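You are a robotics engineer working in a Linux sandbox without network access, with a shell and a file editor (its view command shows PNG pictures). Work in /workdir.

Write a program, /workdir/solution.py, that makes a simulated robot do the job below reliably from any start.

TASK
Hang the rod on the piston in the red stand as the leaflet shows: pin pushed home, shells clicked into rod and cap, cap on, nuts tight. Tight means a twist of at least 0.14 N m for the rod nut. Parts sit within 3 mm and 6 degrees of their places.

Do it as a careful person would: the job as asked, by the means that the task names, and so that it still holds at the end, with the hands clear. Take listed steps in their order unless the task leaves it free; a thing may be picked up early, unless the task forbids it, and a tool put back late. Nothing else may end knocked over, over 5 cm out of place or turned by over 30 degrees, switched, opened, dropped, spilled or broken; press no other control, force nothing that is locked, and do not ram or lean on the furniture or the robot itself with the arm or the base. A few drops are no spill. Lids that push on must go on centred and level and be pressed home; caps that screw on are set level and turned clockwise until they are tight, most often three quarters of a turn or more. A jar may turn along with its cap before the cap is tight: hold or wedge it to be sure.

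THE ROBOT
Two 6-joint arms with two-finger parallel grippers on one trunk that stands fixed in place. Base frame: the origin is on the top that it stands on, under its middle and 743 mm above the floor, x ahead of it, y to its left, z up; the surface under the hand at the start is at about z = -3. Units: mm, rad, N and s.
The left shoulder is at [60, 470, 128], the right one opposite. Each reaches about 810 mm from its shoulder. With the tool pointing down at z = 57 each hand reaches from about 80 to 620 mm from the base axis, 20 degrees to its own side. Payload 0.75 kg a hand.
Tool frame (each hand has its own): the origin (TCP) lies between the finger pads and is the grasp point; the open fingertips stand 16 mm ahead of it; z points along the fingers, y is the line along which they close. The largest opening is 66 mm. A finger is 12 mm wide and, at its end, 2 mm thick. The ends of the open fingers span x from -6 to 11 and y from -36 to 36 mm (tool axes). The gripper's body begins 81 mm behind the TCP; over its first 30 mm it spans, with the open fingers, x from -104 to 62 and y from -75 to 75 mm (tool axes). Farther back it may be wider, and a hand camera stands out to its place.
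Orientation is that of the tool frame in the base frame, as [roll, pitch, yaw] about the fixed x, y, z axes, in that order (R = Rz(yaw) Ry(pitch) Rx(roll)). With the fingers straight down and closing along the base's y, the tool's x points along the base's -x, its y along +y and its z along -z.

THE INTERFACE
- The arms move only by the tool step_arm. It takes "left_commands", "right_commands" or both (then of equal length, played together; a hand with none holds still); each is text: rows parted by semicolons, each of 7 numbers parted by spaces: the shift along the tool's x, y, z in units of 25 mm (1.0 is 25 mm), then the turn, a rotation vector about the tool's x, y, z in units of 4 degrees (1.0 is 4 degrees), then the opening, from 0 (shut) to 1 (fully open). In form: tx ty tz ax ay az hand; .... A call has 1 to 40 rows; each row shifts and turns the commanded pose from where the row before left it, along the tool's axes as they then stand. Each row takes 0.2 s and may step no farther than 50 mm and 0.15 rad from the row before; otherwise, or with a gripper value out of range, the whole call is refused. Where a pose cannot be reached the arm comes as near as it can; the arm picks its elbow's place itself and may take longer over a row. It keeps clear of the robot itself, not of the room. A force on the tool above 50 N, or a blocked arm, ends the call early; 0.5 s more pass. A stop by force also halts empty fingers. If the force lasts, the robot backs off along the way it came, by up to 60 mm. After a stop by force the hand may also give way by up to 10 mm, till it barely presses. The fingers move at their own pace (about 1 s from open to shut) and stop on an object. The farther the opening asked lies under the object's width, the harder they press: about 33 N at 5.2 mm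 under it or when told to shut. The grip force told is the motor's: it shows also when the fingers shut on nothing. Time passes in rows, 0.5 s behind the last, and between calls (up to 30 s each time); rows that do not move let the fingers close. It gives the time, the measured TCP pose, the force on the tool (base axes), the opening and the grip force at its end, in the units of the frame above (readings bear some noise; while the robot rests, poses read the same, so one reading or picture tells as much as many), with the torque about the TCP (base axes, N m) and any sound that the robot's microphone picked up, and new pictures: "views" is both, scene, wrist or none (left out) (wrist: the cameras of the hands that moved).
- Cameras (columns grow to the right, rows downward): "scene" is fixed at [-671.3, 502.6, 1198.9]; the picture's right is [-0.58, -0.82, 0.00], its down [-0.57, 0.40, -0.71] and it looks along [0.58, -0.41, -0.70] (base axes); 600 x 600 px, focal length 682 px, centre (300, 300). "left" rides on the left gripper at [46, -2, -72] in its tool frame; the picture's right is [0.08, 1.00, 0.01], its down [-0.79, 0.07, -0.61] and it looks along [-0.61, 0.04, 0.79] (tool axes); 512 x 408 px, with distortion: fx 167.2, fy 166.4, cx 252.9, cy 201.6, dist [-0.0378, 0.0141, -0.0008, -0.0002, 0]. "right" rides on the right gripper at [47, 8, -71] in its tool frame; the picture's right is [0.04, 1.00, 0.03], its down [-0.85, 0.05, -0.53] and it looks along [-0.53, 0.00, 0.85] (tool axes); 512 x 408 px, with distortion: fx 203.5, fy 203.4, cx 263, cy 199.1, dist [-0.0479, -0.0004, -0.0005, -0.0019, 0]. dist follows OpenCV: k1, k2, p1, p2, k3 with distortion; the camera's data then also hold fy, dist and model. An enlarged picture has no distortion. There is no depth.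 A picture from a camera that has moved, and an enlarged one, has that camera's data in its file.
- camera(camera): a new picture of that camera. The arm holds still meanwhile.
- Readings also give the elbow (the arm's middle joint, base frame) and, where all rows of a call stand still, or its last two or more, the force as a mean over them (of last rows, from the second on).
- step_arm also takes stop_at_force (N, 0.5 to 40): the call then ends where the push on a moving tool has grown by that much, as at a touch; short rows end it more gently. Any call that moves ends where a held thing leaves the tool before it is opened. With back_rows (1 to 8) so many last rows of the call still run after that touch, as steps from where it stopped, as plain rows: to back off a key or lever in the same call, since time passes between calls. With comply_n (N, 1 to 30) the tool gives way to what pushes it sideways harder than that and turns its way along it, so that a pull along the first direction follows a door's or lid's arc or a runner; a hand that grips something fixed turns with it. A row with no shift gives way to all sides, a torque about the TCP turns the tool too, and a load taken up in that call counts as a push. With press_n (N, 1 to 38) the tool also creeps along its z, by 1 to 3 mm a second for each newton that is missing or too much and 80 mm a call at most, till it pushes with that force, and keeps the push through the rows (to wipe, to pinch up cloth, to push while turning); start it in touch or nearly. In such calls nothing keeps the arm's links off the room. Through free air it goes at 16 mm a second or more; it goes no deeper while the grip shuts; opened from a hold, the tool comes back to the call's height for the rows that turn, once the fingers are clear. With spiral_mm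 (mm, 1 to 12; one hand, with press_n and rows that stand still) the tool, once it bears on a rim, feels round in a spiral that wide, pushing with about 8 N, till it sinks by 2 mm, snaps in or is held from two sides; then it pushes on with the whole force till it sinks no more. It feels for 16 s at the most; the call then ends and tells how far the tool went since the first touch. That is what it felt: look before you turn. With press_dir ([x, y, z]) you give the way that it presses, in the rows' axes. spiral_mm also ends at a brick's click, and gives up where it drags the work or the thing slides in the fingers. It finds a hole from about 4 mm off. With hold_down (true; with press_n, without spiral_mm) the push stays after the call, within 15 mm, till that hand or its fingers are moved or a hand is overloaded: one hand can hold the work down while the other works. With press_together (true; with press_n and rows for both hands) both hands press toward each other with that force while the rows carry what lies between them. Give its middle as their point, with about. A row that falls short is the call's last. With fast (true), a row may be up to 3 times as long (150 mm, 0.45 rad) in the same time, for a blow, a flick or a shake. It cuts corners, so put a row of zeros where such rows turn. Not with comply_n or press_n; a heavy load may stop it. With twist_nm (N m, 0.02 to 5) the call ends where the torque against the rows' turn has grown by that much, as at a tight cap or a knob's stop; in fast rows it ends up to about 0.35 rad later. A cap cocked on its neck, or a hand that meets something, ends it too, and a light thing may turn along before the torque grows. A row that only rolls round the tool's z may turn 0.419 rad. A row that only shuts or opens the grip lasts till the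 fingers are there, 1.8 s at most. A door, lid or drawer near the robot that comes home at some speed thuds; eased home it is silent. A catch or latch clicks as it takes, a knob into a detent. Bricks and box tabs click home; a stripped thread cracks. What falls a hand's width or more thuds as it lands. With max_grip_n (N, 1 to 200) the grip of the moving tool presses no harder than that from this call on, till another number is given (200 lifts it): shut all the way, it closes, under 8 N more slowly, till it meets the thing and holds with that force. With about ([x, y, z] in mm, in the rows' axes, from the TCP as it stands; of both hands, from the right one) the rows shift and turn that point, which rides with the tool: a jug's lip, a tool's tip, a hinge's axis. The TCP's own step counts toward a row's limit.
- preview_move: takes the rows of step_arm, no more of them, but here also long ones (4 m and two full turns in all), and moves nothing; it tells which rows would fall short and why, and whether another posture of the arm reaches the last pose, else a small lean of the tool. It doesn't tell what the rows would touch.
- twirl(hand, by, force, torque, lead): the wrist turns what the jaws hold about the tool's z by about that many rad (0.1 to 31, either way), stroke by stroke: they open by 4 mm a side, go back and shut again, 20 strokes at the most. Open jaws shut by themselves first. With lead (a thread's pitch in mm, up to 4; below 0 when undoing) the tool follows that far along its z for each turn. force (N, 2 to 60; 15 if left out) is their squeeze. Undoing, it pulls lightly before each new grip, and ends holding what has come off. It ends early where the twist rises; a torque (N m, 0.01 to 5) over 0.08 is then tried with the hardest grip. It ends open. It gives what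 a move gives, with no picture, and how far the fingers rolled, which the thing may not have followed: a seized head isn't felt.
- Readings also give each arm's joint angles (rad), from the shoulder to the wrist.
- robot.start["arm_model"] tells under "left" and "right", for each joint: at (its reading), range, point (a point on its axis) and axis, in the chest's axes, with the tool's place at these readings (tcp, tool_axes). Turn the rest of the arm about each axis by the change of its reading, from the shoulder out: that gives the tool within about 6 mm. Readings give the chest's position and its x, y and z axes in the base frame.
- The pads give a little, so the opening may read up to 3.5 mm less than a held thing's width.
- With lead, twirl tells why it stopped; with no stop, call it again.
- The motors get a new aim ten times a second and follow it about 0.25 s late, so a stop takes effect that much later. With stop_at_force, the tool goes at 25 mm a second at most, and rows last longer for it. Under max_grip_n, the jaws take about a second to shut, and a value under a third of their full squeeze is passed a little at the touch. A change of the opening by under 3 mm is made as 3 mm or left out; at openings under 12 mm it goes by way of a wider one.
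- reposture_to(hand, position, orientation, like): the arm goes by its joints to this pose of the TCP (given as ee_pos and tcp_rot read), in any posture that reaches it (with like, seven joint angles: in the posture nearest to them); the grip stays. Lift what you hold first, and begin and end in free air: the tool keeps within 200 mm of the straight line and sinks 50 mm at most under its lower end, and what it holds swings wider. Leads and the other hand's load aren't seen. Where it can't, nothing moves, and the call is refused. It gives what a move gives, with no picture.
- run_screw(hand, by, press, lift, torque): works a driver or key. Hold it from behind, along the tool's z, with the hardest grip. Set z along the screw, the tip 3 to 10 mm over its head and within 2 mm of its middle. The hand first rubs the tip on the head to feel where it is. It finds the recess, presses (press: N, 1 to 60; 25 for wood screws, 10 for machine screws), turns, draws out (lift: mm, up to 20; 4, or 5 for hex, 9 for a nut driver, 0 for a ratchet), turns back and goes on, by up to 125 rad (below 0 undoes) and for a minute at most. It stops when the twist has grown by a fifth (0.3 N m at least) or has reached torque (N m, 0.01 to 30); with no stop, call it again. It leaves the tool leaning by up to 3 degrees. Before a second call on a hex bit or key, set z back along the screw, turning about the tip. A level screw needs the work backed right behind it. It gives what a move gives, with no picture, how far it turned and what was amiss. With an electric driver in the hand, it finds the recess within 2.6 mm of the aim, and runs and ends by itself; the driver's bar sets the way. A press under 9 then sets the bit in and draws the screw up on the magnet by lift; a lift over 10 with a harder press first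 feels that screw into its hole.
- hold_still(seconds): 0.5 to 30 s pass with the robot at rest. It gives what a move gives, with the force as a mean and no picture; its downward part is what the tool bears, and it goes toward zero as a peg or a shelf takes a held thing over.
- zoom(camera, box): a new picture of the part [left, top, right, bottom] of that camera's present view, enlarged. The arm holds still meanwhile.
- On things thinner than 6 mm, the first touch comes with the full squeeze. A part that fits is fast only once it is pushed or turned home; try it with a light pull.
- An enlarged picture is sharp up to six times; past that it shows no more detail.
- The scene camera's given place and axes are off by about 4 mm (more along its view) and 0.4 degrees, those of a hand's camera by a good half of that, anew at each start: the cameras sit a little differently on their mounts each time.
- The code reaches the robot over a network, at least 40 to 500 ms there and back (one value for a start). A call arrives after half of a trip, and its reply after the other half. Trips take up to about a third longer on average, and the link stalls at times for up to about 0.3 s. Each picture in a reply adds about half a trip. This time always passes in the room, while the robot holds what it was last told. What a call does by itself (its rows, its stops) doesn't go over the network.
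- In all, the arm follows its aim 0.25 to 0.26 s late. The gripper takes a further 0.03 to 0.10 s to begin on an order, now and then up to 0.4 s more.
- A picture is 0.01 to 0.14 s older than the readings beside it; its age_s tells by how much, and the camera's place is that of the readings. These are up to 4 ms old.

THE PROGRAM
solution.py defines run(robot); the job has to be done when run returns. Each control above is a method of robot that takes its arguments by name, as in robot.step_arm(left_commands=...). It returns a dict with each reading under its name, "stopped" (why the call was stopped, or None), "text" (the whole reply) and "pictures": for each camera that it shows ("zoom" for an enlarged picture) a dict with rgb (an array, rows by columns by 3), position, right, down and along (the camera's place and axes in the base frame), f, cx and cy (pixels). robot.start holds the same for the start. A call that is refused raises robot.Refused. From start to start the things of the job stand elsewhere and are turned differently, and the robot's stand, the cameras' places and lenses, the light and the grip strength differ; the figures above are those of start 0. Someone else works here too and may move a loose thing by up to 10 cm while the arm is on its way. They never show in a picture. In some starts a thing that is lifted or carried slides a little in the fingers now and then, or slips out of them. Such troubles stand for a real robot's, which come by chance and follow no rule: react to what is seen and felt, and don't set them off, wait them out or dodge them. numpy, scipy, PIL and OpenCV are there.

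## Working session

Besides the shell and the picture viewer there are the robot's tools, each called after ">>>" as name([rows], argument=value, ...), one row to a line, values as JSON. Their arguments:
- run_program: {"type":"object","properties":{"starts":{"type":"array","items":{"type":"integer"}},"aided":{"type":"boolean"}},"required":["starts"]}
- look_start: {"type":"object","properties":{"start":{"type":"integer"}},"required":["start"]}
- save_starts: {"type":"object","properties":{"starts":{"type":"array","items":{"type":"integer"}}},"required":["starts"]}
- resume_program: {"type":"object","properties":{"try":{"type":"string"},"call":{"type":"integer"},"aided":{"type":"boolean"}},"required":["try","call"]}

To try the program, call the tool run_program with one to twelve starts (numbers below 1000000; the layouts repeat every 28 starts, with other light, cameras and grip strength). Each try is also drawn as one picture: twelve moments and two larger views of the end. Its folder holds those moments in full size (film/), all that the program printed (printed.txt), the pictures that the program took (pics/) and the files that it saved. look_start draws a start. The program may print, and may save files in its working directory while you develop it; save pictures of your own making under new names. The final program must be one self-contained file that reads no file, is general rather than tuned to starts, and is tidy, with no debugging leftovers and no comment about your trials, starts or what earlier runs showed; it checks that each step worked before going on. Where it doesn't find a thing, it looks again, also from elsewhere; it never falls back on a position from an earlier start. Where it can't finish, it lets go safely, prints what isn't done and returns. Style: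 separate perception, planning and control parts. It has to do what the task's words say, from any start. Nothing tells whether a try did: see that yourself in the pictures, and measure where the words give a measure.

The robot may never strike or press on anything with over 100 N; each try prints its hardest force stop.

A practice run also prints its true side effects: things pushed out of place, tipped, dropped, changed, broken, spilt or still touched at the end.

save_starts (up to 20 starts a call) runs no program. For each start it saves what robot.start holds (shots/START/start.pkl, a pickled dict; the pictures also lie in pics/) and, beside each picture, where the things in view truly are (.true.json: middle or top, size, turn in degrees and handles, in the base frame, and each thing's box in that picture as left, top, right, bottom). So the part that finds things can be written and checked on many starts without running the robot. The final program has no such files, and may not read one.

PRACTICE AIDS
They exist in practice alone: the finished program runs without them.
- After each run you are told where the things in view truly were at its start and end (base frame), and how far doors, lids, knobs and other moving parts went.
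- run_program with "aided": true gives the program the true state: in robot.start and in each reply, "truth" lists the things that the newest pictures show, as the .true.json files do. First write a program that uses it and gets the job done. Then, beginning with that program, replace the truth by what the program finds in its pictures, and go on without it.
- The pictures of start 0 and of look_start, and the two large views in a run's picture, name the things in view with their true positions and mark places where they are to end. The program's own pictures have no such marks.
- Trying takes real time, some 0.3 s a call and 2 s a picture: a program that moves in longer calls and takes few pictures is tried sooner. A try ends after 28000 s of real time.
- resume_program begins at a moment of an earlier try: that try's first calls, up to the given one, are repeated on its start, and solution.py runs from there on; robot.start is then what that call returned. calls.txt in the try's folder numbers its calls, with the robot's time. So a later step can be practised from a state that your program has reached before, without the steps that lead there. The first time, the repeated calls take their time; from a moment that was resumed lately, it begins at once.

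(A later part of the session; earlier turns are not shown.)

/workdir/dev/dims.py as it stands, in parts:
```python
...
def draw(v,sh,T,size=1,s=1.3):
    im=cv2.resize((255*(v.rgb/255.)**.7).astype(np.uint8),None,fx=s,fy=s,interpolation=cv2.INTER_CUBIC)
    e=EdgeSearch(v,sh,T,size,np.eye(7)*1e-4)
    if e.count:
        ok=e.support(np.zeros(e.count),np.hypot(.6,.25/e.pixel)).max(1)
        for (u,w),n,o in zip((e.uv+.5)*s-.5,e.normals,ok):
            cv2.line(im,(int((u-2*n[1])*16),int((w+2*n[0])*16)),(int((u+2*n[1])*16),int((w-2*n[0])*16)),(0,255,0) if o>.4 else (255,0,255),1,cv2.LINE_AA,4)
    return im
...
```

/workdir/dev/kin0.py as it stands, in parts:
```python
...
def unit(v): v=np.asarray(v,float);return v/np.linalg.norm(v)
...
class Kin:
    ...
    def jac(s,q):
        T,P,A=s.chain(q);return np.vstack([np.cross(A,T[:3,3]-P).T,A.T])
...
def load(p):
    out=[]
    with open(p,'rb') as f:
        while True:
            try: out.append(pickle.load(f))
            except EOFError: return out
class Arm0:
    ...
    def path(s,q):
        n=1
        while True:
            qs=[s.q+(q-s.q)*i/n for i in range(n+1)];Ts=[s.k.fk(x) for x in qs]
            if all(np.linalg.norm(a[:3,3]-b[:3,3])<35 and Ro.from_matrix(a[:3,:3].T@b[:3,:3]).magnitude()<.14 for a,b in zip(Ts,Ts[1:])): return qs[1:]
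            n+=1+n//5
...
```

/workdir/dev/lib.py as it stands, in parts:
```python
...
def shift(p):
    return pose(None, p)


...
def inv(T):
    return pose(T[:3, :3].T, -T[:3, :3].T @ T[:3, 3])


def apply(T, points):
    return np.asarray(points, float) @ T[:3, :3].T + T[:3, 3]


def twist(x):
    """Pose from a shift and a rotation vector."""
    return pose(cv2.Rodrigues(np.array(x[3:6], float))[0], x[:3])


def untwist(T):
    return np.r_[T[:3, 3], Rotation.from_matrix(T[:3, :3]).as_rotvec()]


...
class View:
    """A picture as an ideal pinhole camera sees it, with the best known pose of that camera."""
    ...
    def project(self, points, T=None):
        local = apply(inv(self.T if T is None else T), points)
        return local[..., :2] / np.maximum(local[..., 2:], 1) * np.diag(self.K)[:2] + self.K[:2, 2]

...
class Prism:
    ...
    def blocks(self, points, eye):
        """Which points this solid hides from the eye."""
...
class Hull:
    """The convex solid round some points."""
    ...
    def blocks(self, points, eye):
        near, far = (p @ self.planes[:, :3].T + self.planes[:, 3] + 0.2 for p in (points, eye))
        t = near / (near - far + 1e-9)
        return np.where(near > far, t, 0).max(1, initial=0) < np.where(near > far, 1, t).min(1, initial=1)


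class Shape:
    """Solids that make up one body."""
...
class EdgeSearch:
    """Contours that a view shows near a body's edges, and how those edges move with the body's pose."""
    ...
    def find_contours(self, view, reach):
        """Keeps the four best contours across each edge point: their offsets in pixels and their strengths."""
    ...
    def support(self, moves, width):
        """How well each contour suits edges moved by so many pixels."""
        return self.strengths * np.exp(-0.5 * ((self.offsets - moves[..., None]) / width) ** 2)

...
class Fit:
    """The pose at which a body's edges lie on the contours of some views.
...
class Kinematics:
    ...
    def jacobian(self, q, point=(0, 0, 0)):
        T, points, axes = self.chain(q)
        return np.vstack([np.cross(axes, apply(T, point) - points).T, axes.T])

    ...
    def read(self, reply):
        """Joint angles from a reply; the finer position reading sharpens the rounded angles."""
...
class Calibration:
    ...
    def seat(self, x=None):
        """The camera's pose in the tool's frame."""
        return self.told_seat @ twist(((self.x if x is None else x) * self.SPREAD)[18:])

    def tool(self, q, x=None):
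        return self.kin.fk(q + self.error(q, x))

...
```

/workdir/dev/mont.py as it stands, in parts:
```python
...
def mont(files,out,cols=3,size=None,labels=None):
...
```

View /workdir/view/a.png

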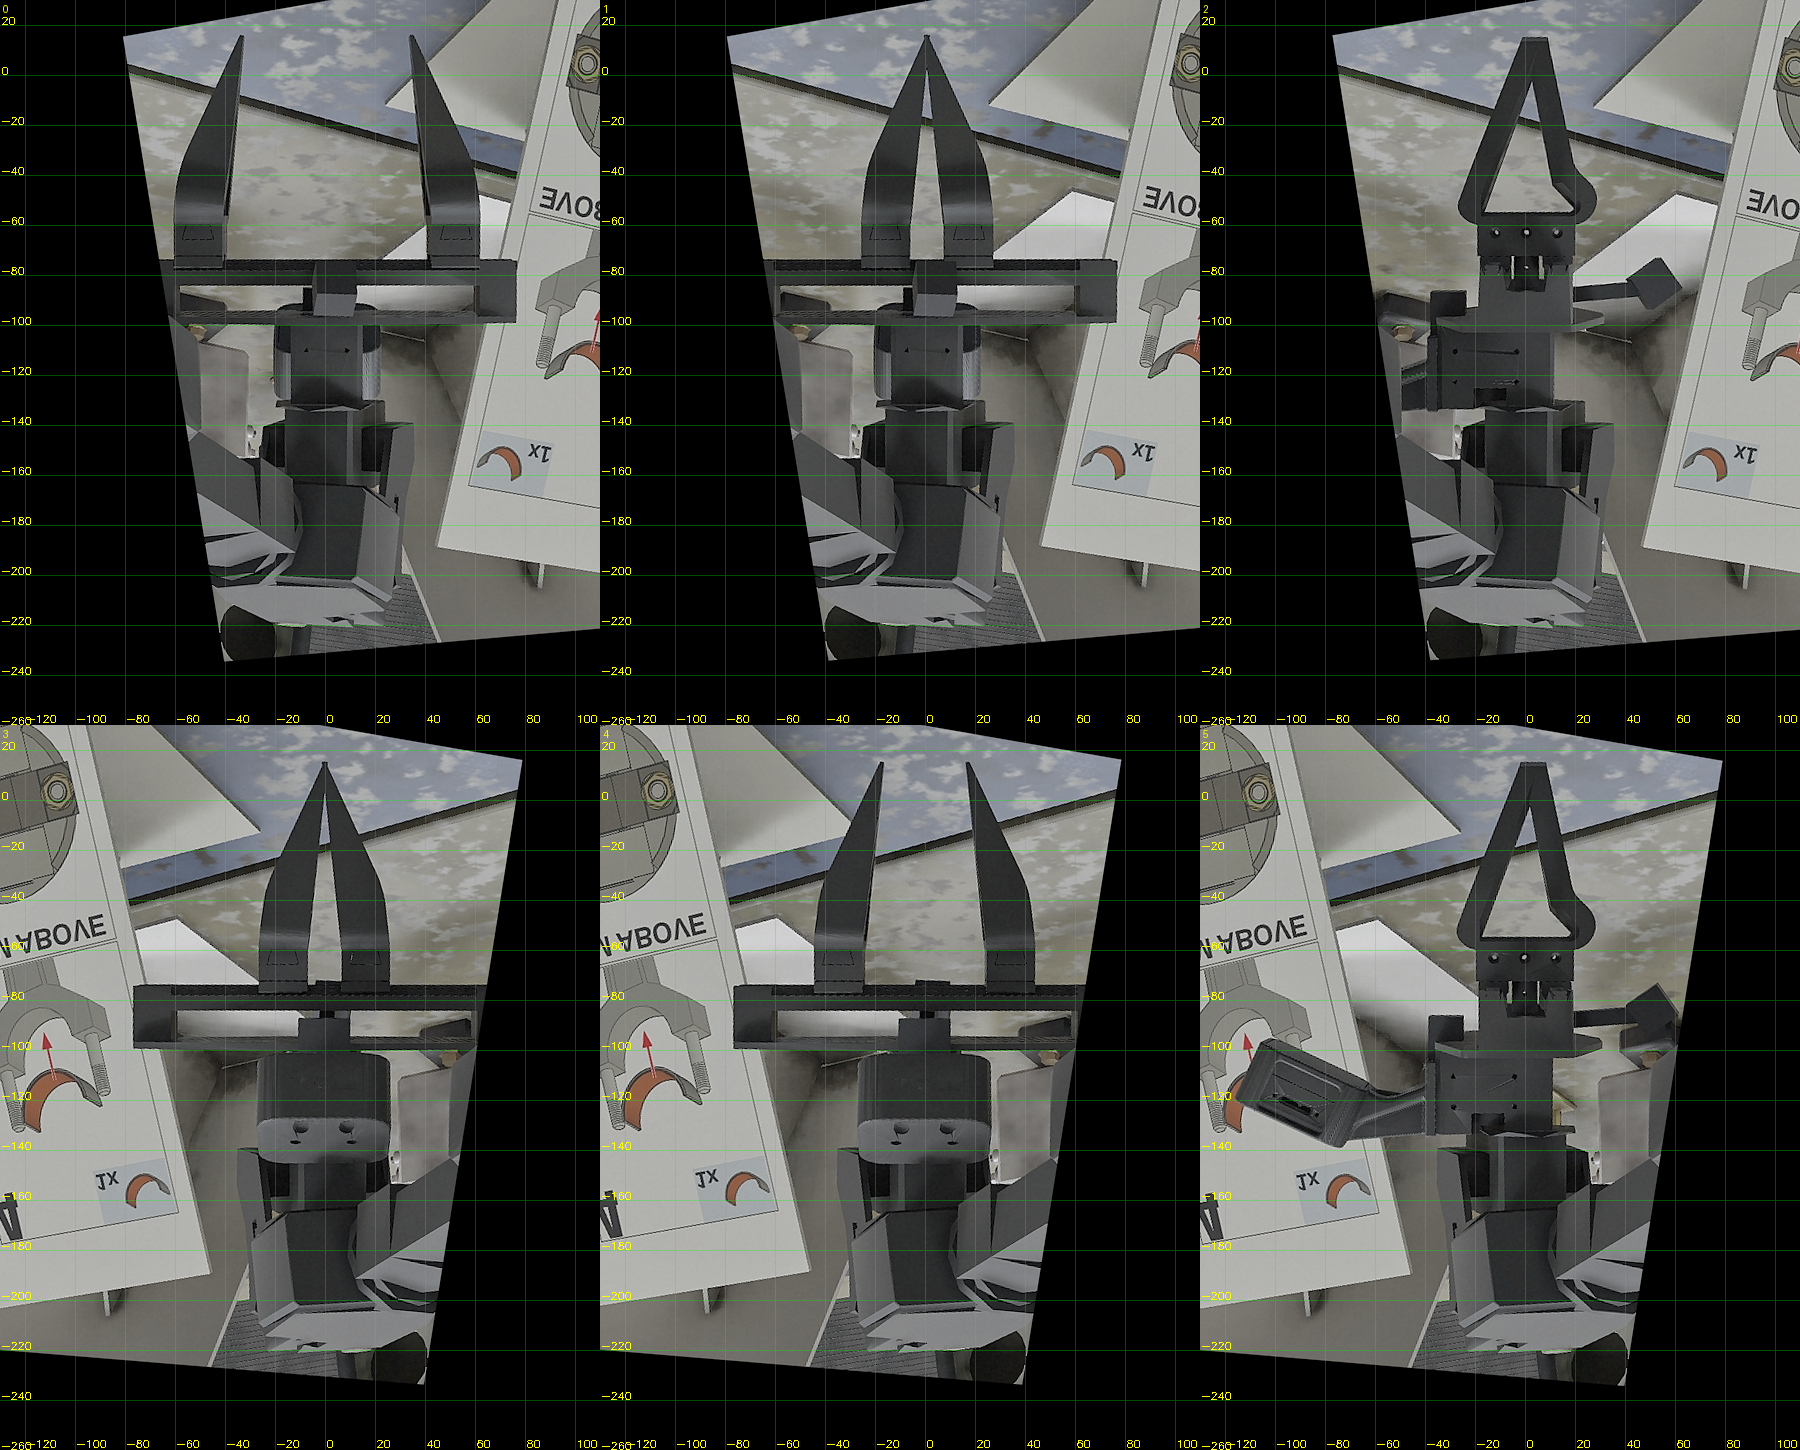

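View /workdir/view/b.png

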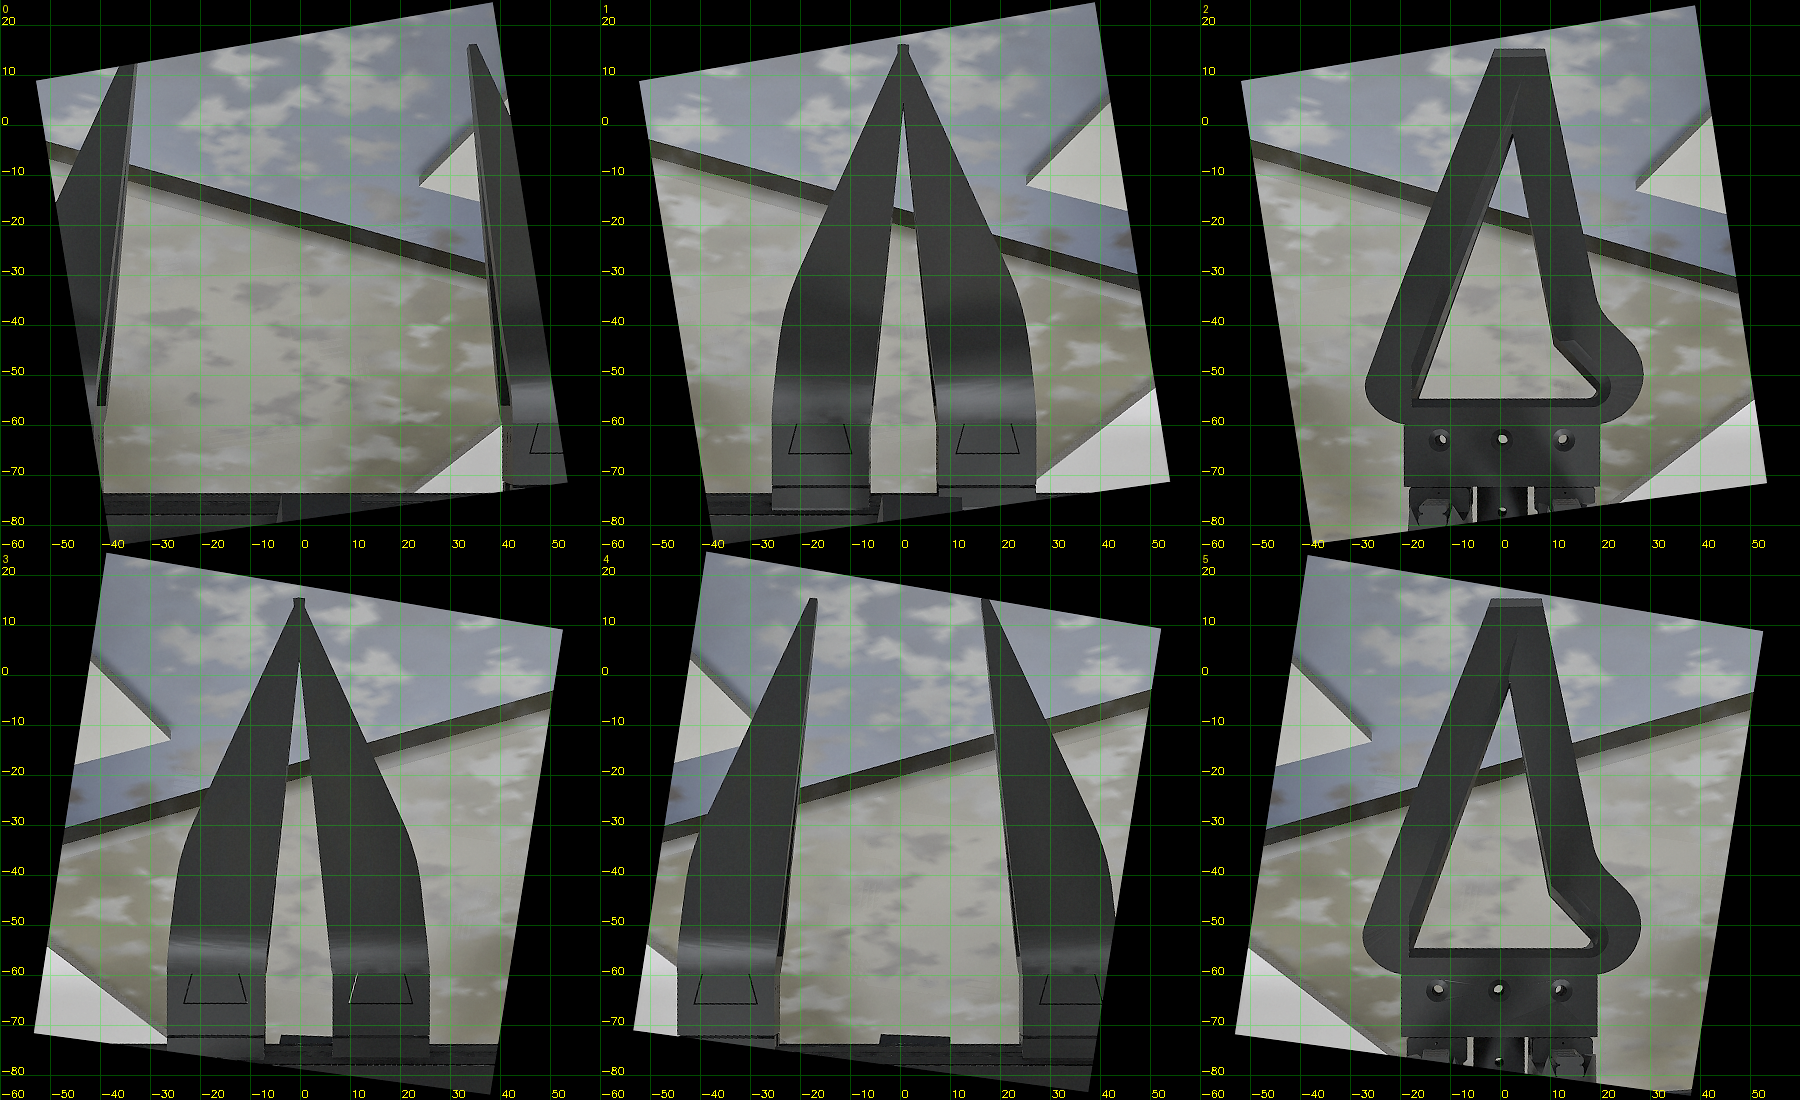

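```bash
cd /workdir
python3 - <<'E'
import sys;sys.path.insert(0,'/workdir/dev')
from dims import *
from kin0 import load
ims=[]
def finger(w,s):
    o=[(-1.5,15.6,1.3),(8.6,15.6,1.3),(18.8,-34,24.3),(-20.6,-34,24.3)]
    return Hull([(x,s*(w/2+y),z) for x,z,t in o for y in (0.1*(15.6-z)-.2,t)])
for run in ('runs/011_start26','runs/011_start4'):
    B,C=pickle.load(open(run+'/cal.pkl','rb'));L=load(run+'/log.pkl');K=C['right'].kin;X=[];Y=[]
    for n,t,k,r in L:
        if t and t[0]=='press' and not r['stopped']:
            q=K.read(r);X.append(t[1]-q);Y.append(-K.jacobian(q).T@np.r_[np.array(r['right_mean force'])/1000,r['right_wrist_torque']])
    X=np.array(X);Y=np.array(Y);print('K',[int(np.polyfit(X[:,j],Y[:,j],1)[0]) for j in range(6)],'z',B.z)
    for n,t,k,r in L:
        if n=='zoom' and t[0]=='fingers' and t[3]>10:
            v=View(r['pictures']['zoom'],C[t[1]].seat());sh=Shape(finger(t[3],1),finger(t[3],-1));sh.middle=np.array([0,0,15.])
            f=Fit(sh,[v],np.eye(4),[1.5,1.5,1.5,.004,.004,.004],slack=.05);print(t[1],t[3],'%.2f'%f.score,f.x[:6]*[1,1,1,1e3,1e3,1e3],untwist(C[t[1]].seat()@inv(C[t[1]].told_seat))*[1,1,1,1e3,1e3,1e3] if t[3]>60 else '')
            if t[3]<60: ims.append(draw(v,sh,f.T,s=1))
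mont(ims,'view/a.png',4)
E
```

```text
K [83, 229, 246, 51, 80, 12] z -1.4280237834196878
left 20.0 0.25 [ 0.49 -0.34 -1.52 -0.77  4.63  0.92] 
left 40.0 0.29 [ 1.04 -0.33 -3.1  -2.12  5.95 -0.13] 
left 66.0 0.32 [ 0.77 -0.42 -2.46 -2.03  4.56 -0.4 ] [-1.64 -0.99 -0.57  0.35 -1.22  0.26]
right 20.0 0.30 [ 1.08  0.46 -3.67  2.38  4.52 -0.66] 
right 40.0 0.28 [ 0.89  0.24 -3.33  3.58  4.98 -2.77] 
right 66.0 0.30 [ 0.6   0.3  -2.81  0.98  2.85 -2.93] [ 0.15 -0.06  0.91  0.44  0.78 -0.95]
K [83, 249, 263, 53, 106, 12] z 1.780096387178368
left 20.0 0.29 [ 0.38  0.17 -1.93  0.21  5.46  0.37] 
left 40.0 0.29 [ 0.28  0.14 -1.81 -1.02  4.88 -1.43] 
left 66.0 0.33 [ 0.25  0.01 -1.83 -1.21  5.21 -2.13] [-1.4   1.06  1.19 -1.02 -2.83  0.05]
right 20.0 0.32 [ 0.14  0.4  -2.07  0.49  7.34  1.81] 
right 40.0 0.32 [ 0.3   0.3  -2.83  0.05  5.31  1.66] 
right 66.0 0.28 [ 0.02  0.3  -2.18 -0.3   3.26  1.22] [-1.94 -0.22 -2.66  3.69 -4.82  0.16]
```

View /workdir/view/a.png

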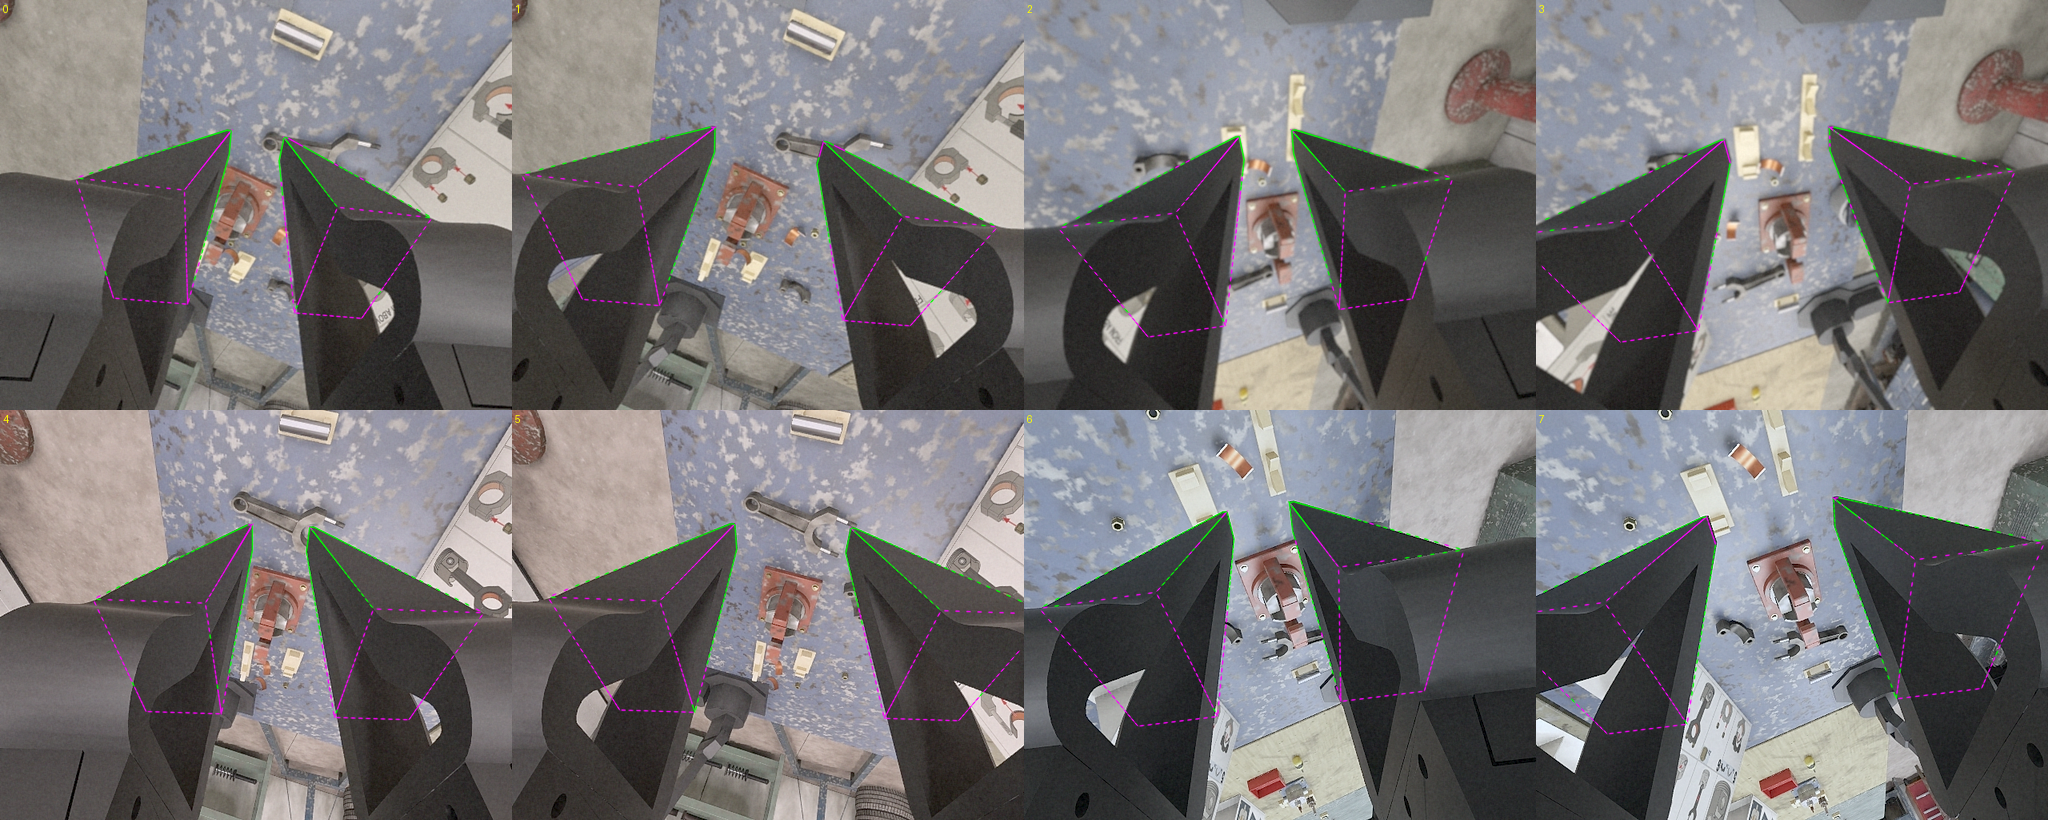

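```bash
cd /workdir && cat > dev/fing.py <<'E'
import sys;sys.path.insert(0,'/workdir/dev')
from dims import *
from kin0 import load
def lines(p,w,s):
    x0,x1,x2,x3,i0,i1,o0,o1,zt=p
    c=lambda x,y,z:np.array([x,s*(w/2+y),z])
    return [(c(x1,o0,zt),c(x2,o1,-28)),(c(x1,i0,zt),c(x2,i1,-28)),(c(x0,i0,zt),c(x3,i1,-28)),(c(x0,o0,zt),c(x3,o1,-28)),(c(x0,i0,zt),c(x1,i0,zt))]
p0=np.array([-1.5,8.6,17.6,-18.3,-.2,4.2,.5,21.,15.6]);G=[]
for run in ('runs/011_start26','runs/011_start4'):
    B,C=pickle.load(open(run+'/cal.pkl','rb'));L=load(run+'/log.pkl')
    for h in HANDS: G.append(([(View(r['pictures']['zoom'],C[h].seat()),t[3]) for n,t,k,r in L if n=='zoom' and t[0]=='fingers' and t[3]>10 and t[1]==h],[1.5,1.5,3,.004,.004,.004]))
    E=[(View(r['pictures']['zoom'],inv(C['right'].tool(t[1]))@B.views[0].T),t[2]) for n,t,k,r in L if n=='zoom' and t[0]=='hand'][1::2]
    for i,(v,w) in enumerate(E): G.append(([(v,w if w>0 else -1)],[.6,.6,.6,.004,.004,.004])) if w>0 or i in(2,5) else 0
def pts(p,w,v):
    out=[]
    for s in (1,-1):
        for k,(a,b) in enumerate(lines(p,w,s)):
            t=np.linspace(.08,.95,30 if k<4 else 12)[:,None];out.append(np.c_[a+t*(b-a),np.tile(b-a,(len(t),1))])
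    return np.vstack(out)
x=np.zeros(9+6*len(G));tip=shift([0,0,15]);PT=lambda x,g:tip@twist(x[9+6*g:15+6*g]*G[g][1])@inv(tip)
for width in (6,4,3,2,1.5,1):
    O=[]
    for g,(V,sp) in enumerate(G):
        T=PT(x,g)
        for v,w in V:
            p=p0+x[:9];P=pts(p,w,v);eye=apply(inv(T),v.T[:3,3]);vis=~Shape(*[Hull([c for l in lines(p,w,s) for c in l]) for s in(1,-1)]).blocks(P[:,:3],eye)
            e=EdgeSearch.__new__(EdgeSearch);e.uv=v.project(apply(T,P[:,:3]));e.normals=unit(v.project(apply(T,P[:,:3]+.001*P[:,3:]))-e.uv)@np.array([[0,1],[-1,0]]);e.find_contours(v,14)
            su=e.support(np.zeros(len(P)),width)*(e.strengths>.55);O.append((g,v,w,e.uv+e.normals*e.offsets[np.arange(len(P)),su.argmax(1)][:,None],e.normals,np.sqrt(su.max(1))*vis))
    f=lambda x:np.concatenate([x]+[np.sum((v.project(apply(PT(x,g),pts(p0+x[:9],w,v)[:,:3]))-uv)*n,1)*wt/.7 for g,v,w,uv,n,wt in O])
    r=least_squares(f,x);x=r.x
sd=np.sqrt(np.diag(np.linalg.inv(r.jac.T@r.jac)));print(p0+x[:9],sd[:9],r.fun[r.fun!=0].std())
for g,(V,sp) in enumerate(G): print(x[9+6*g:15+6*g]*sp*[1,1,1,1e3,1e3,1e3],sd[9+6*g:15+6*g]*sp*[1,1,1,1e3,1e3,1e3] if len(V)>1 else '')
E
python3 dev/fing.py
```

```text
[ -1.97   8.12  16.67 -18.22  -0.14   4.46   1.49  20.97  15.35] [0.21 0.21 0.22 0.23 0.01 0.03 0.03 0.1  0.21] 0.4384160829583623
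[ 0.96 -0.23 -0.83 -2.67  0.15 -0.32] [0.21 0.02 0.23 1.19 1.82 0.97]
[ 0.75  0.19 -0.89  1.55 -0.82 -3.87] [0.21 0.02 0.23 1.32 1.87 1.02]
[-0.32  0.46  0.04  1.33 -3.44  0.32] 
[  0.71  -0.22   0.01  -2.52  -8.02 -19.53] 
[-0.46 -0.25 -0.41 -0.94 -8.83 -0.9 ] 
[ 0.15  0.28  0.09 -1.33  5.81 -6.8 ] 
[ 0.36  0.23 -0.22 -0.62 -0.91 -0.42] [0.21 0.02 0.22 1.1  1.8  1.01]
[ 0.07  0.24  0.   -2.04  0.39  0.28] [0.21 0.02 0.22 1.07 1.74 0.83]
[-2.6   0.76  0.23 -1.92  2.06  4.62] 
[ 0.91 -0.15  0.16  1.51 -1.53 -9.76] 
[  0.86  -0.53  -0.41   0.8  -12.51   6.93] 
[-0.24  0.08  0.19 -3.81  7.31 -7.45] 
```

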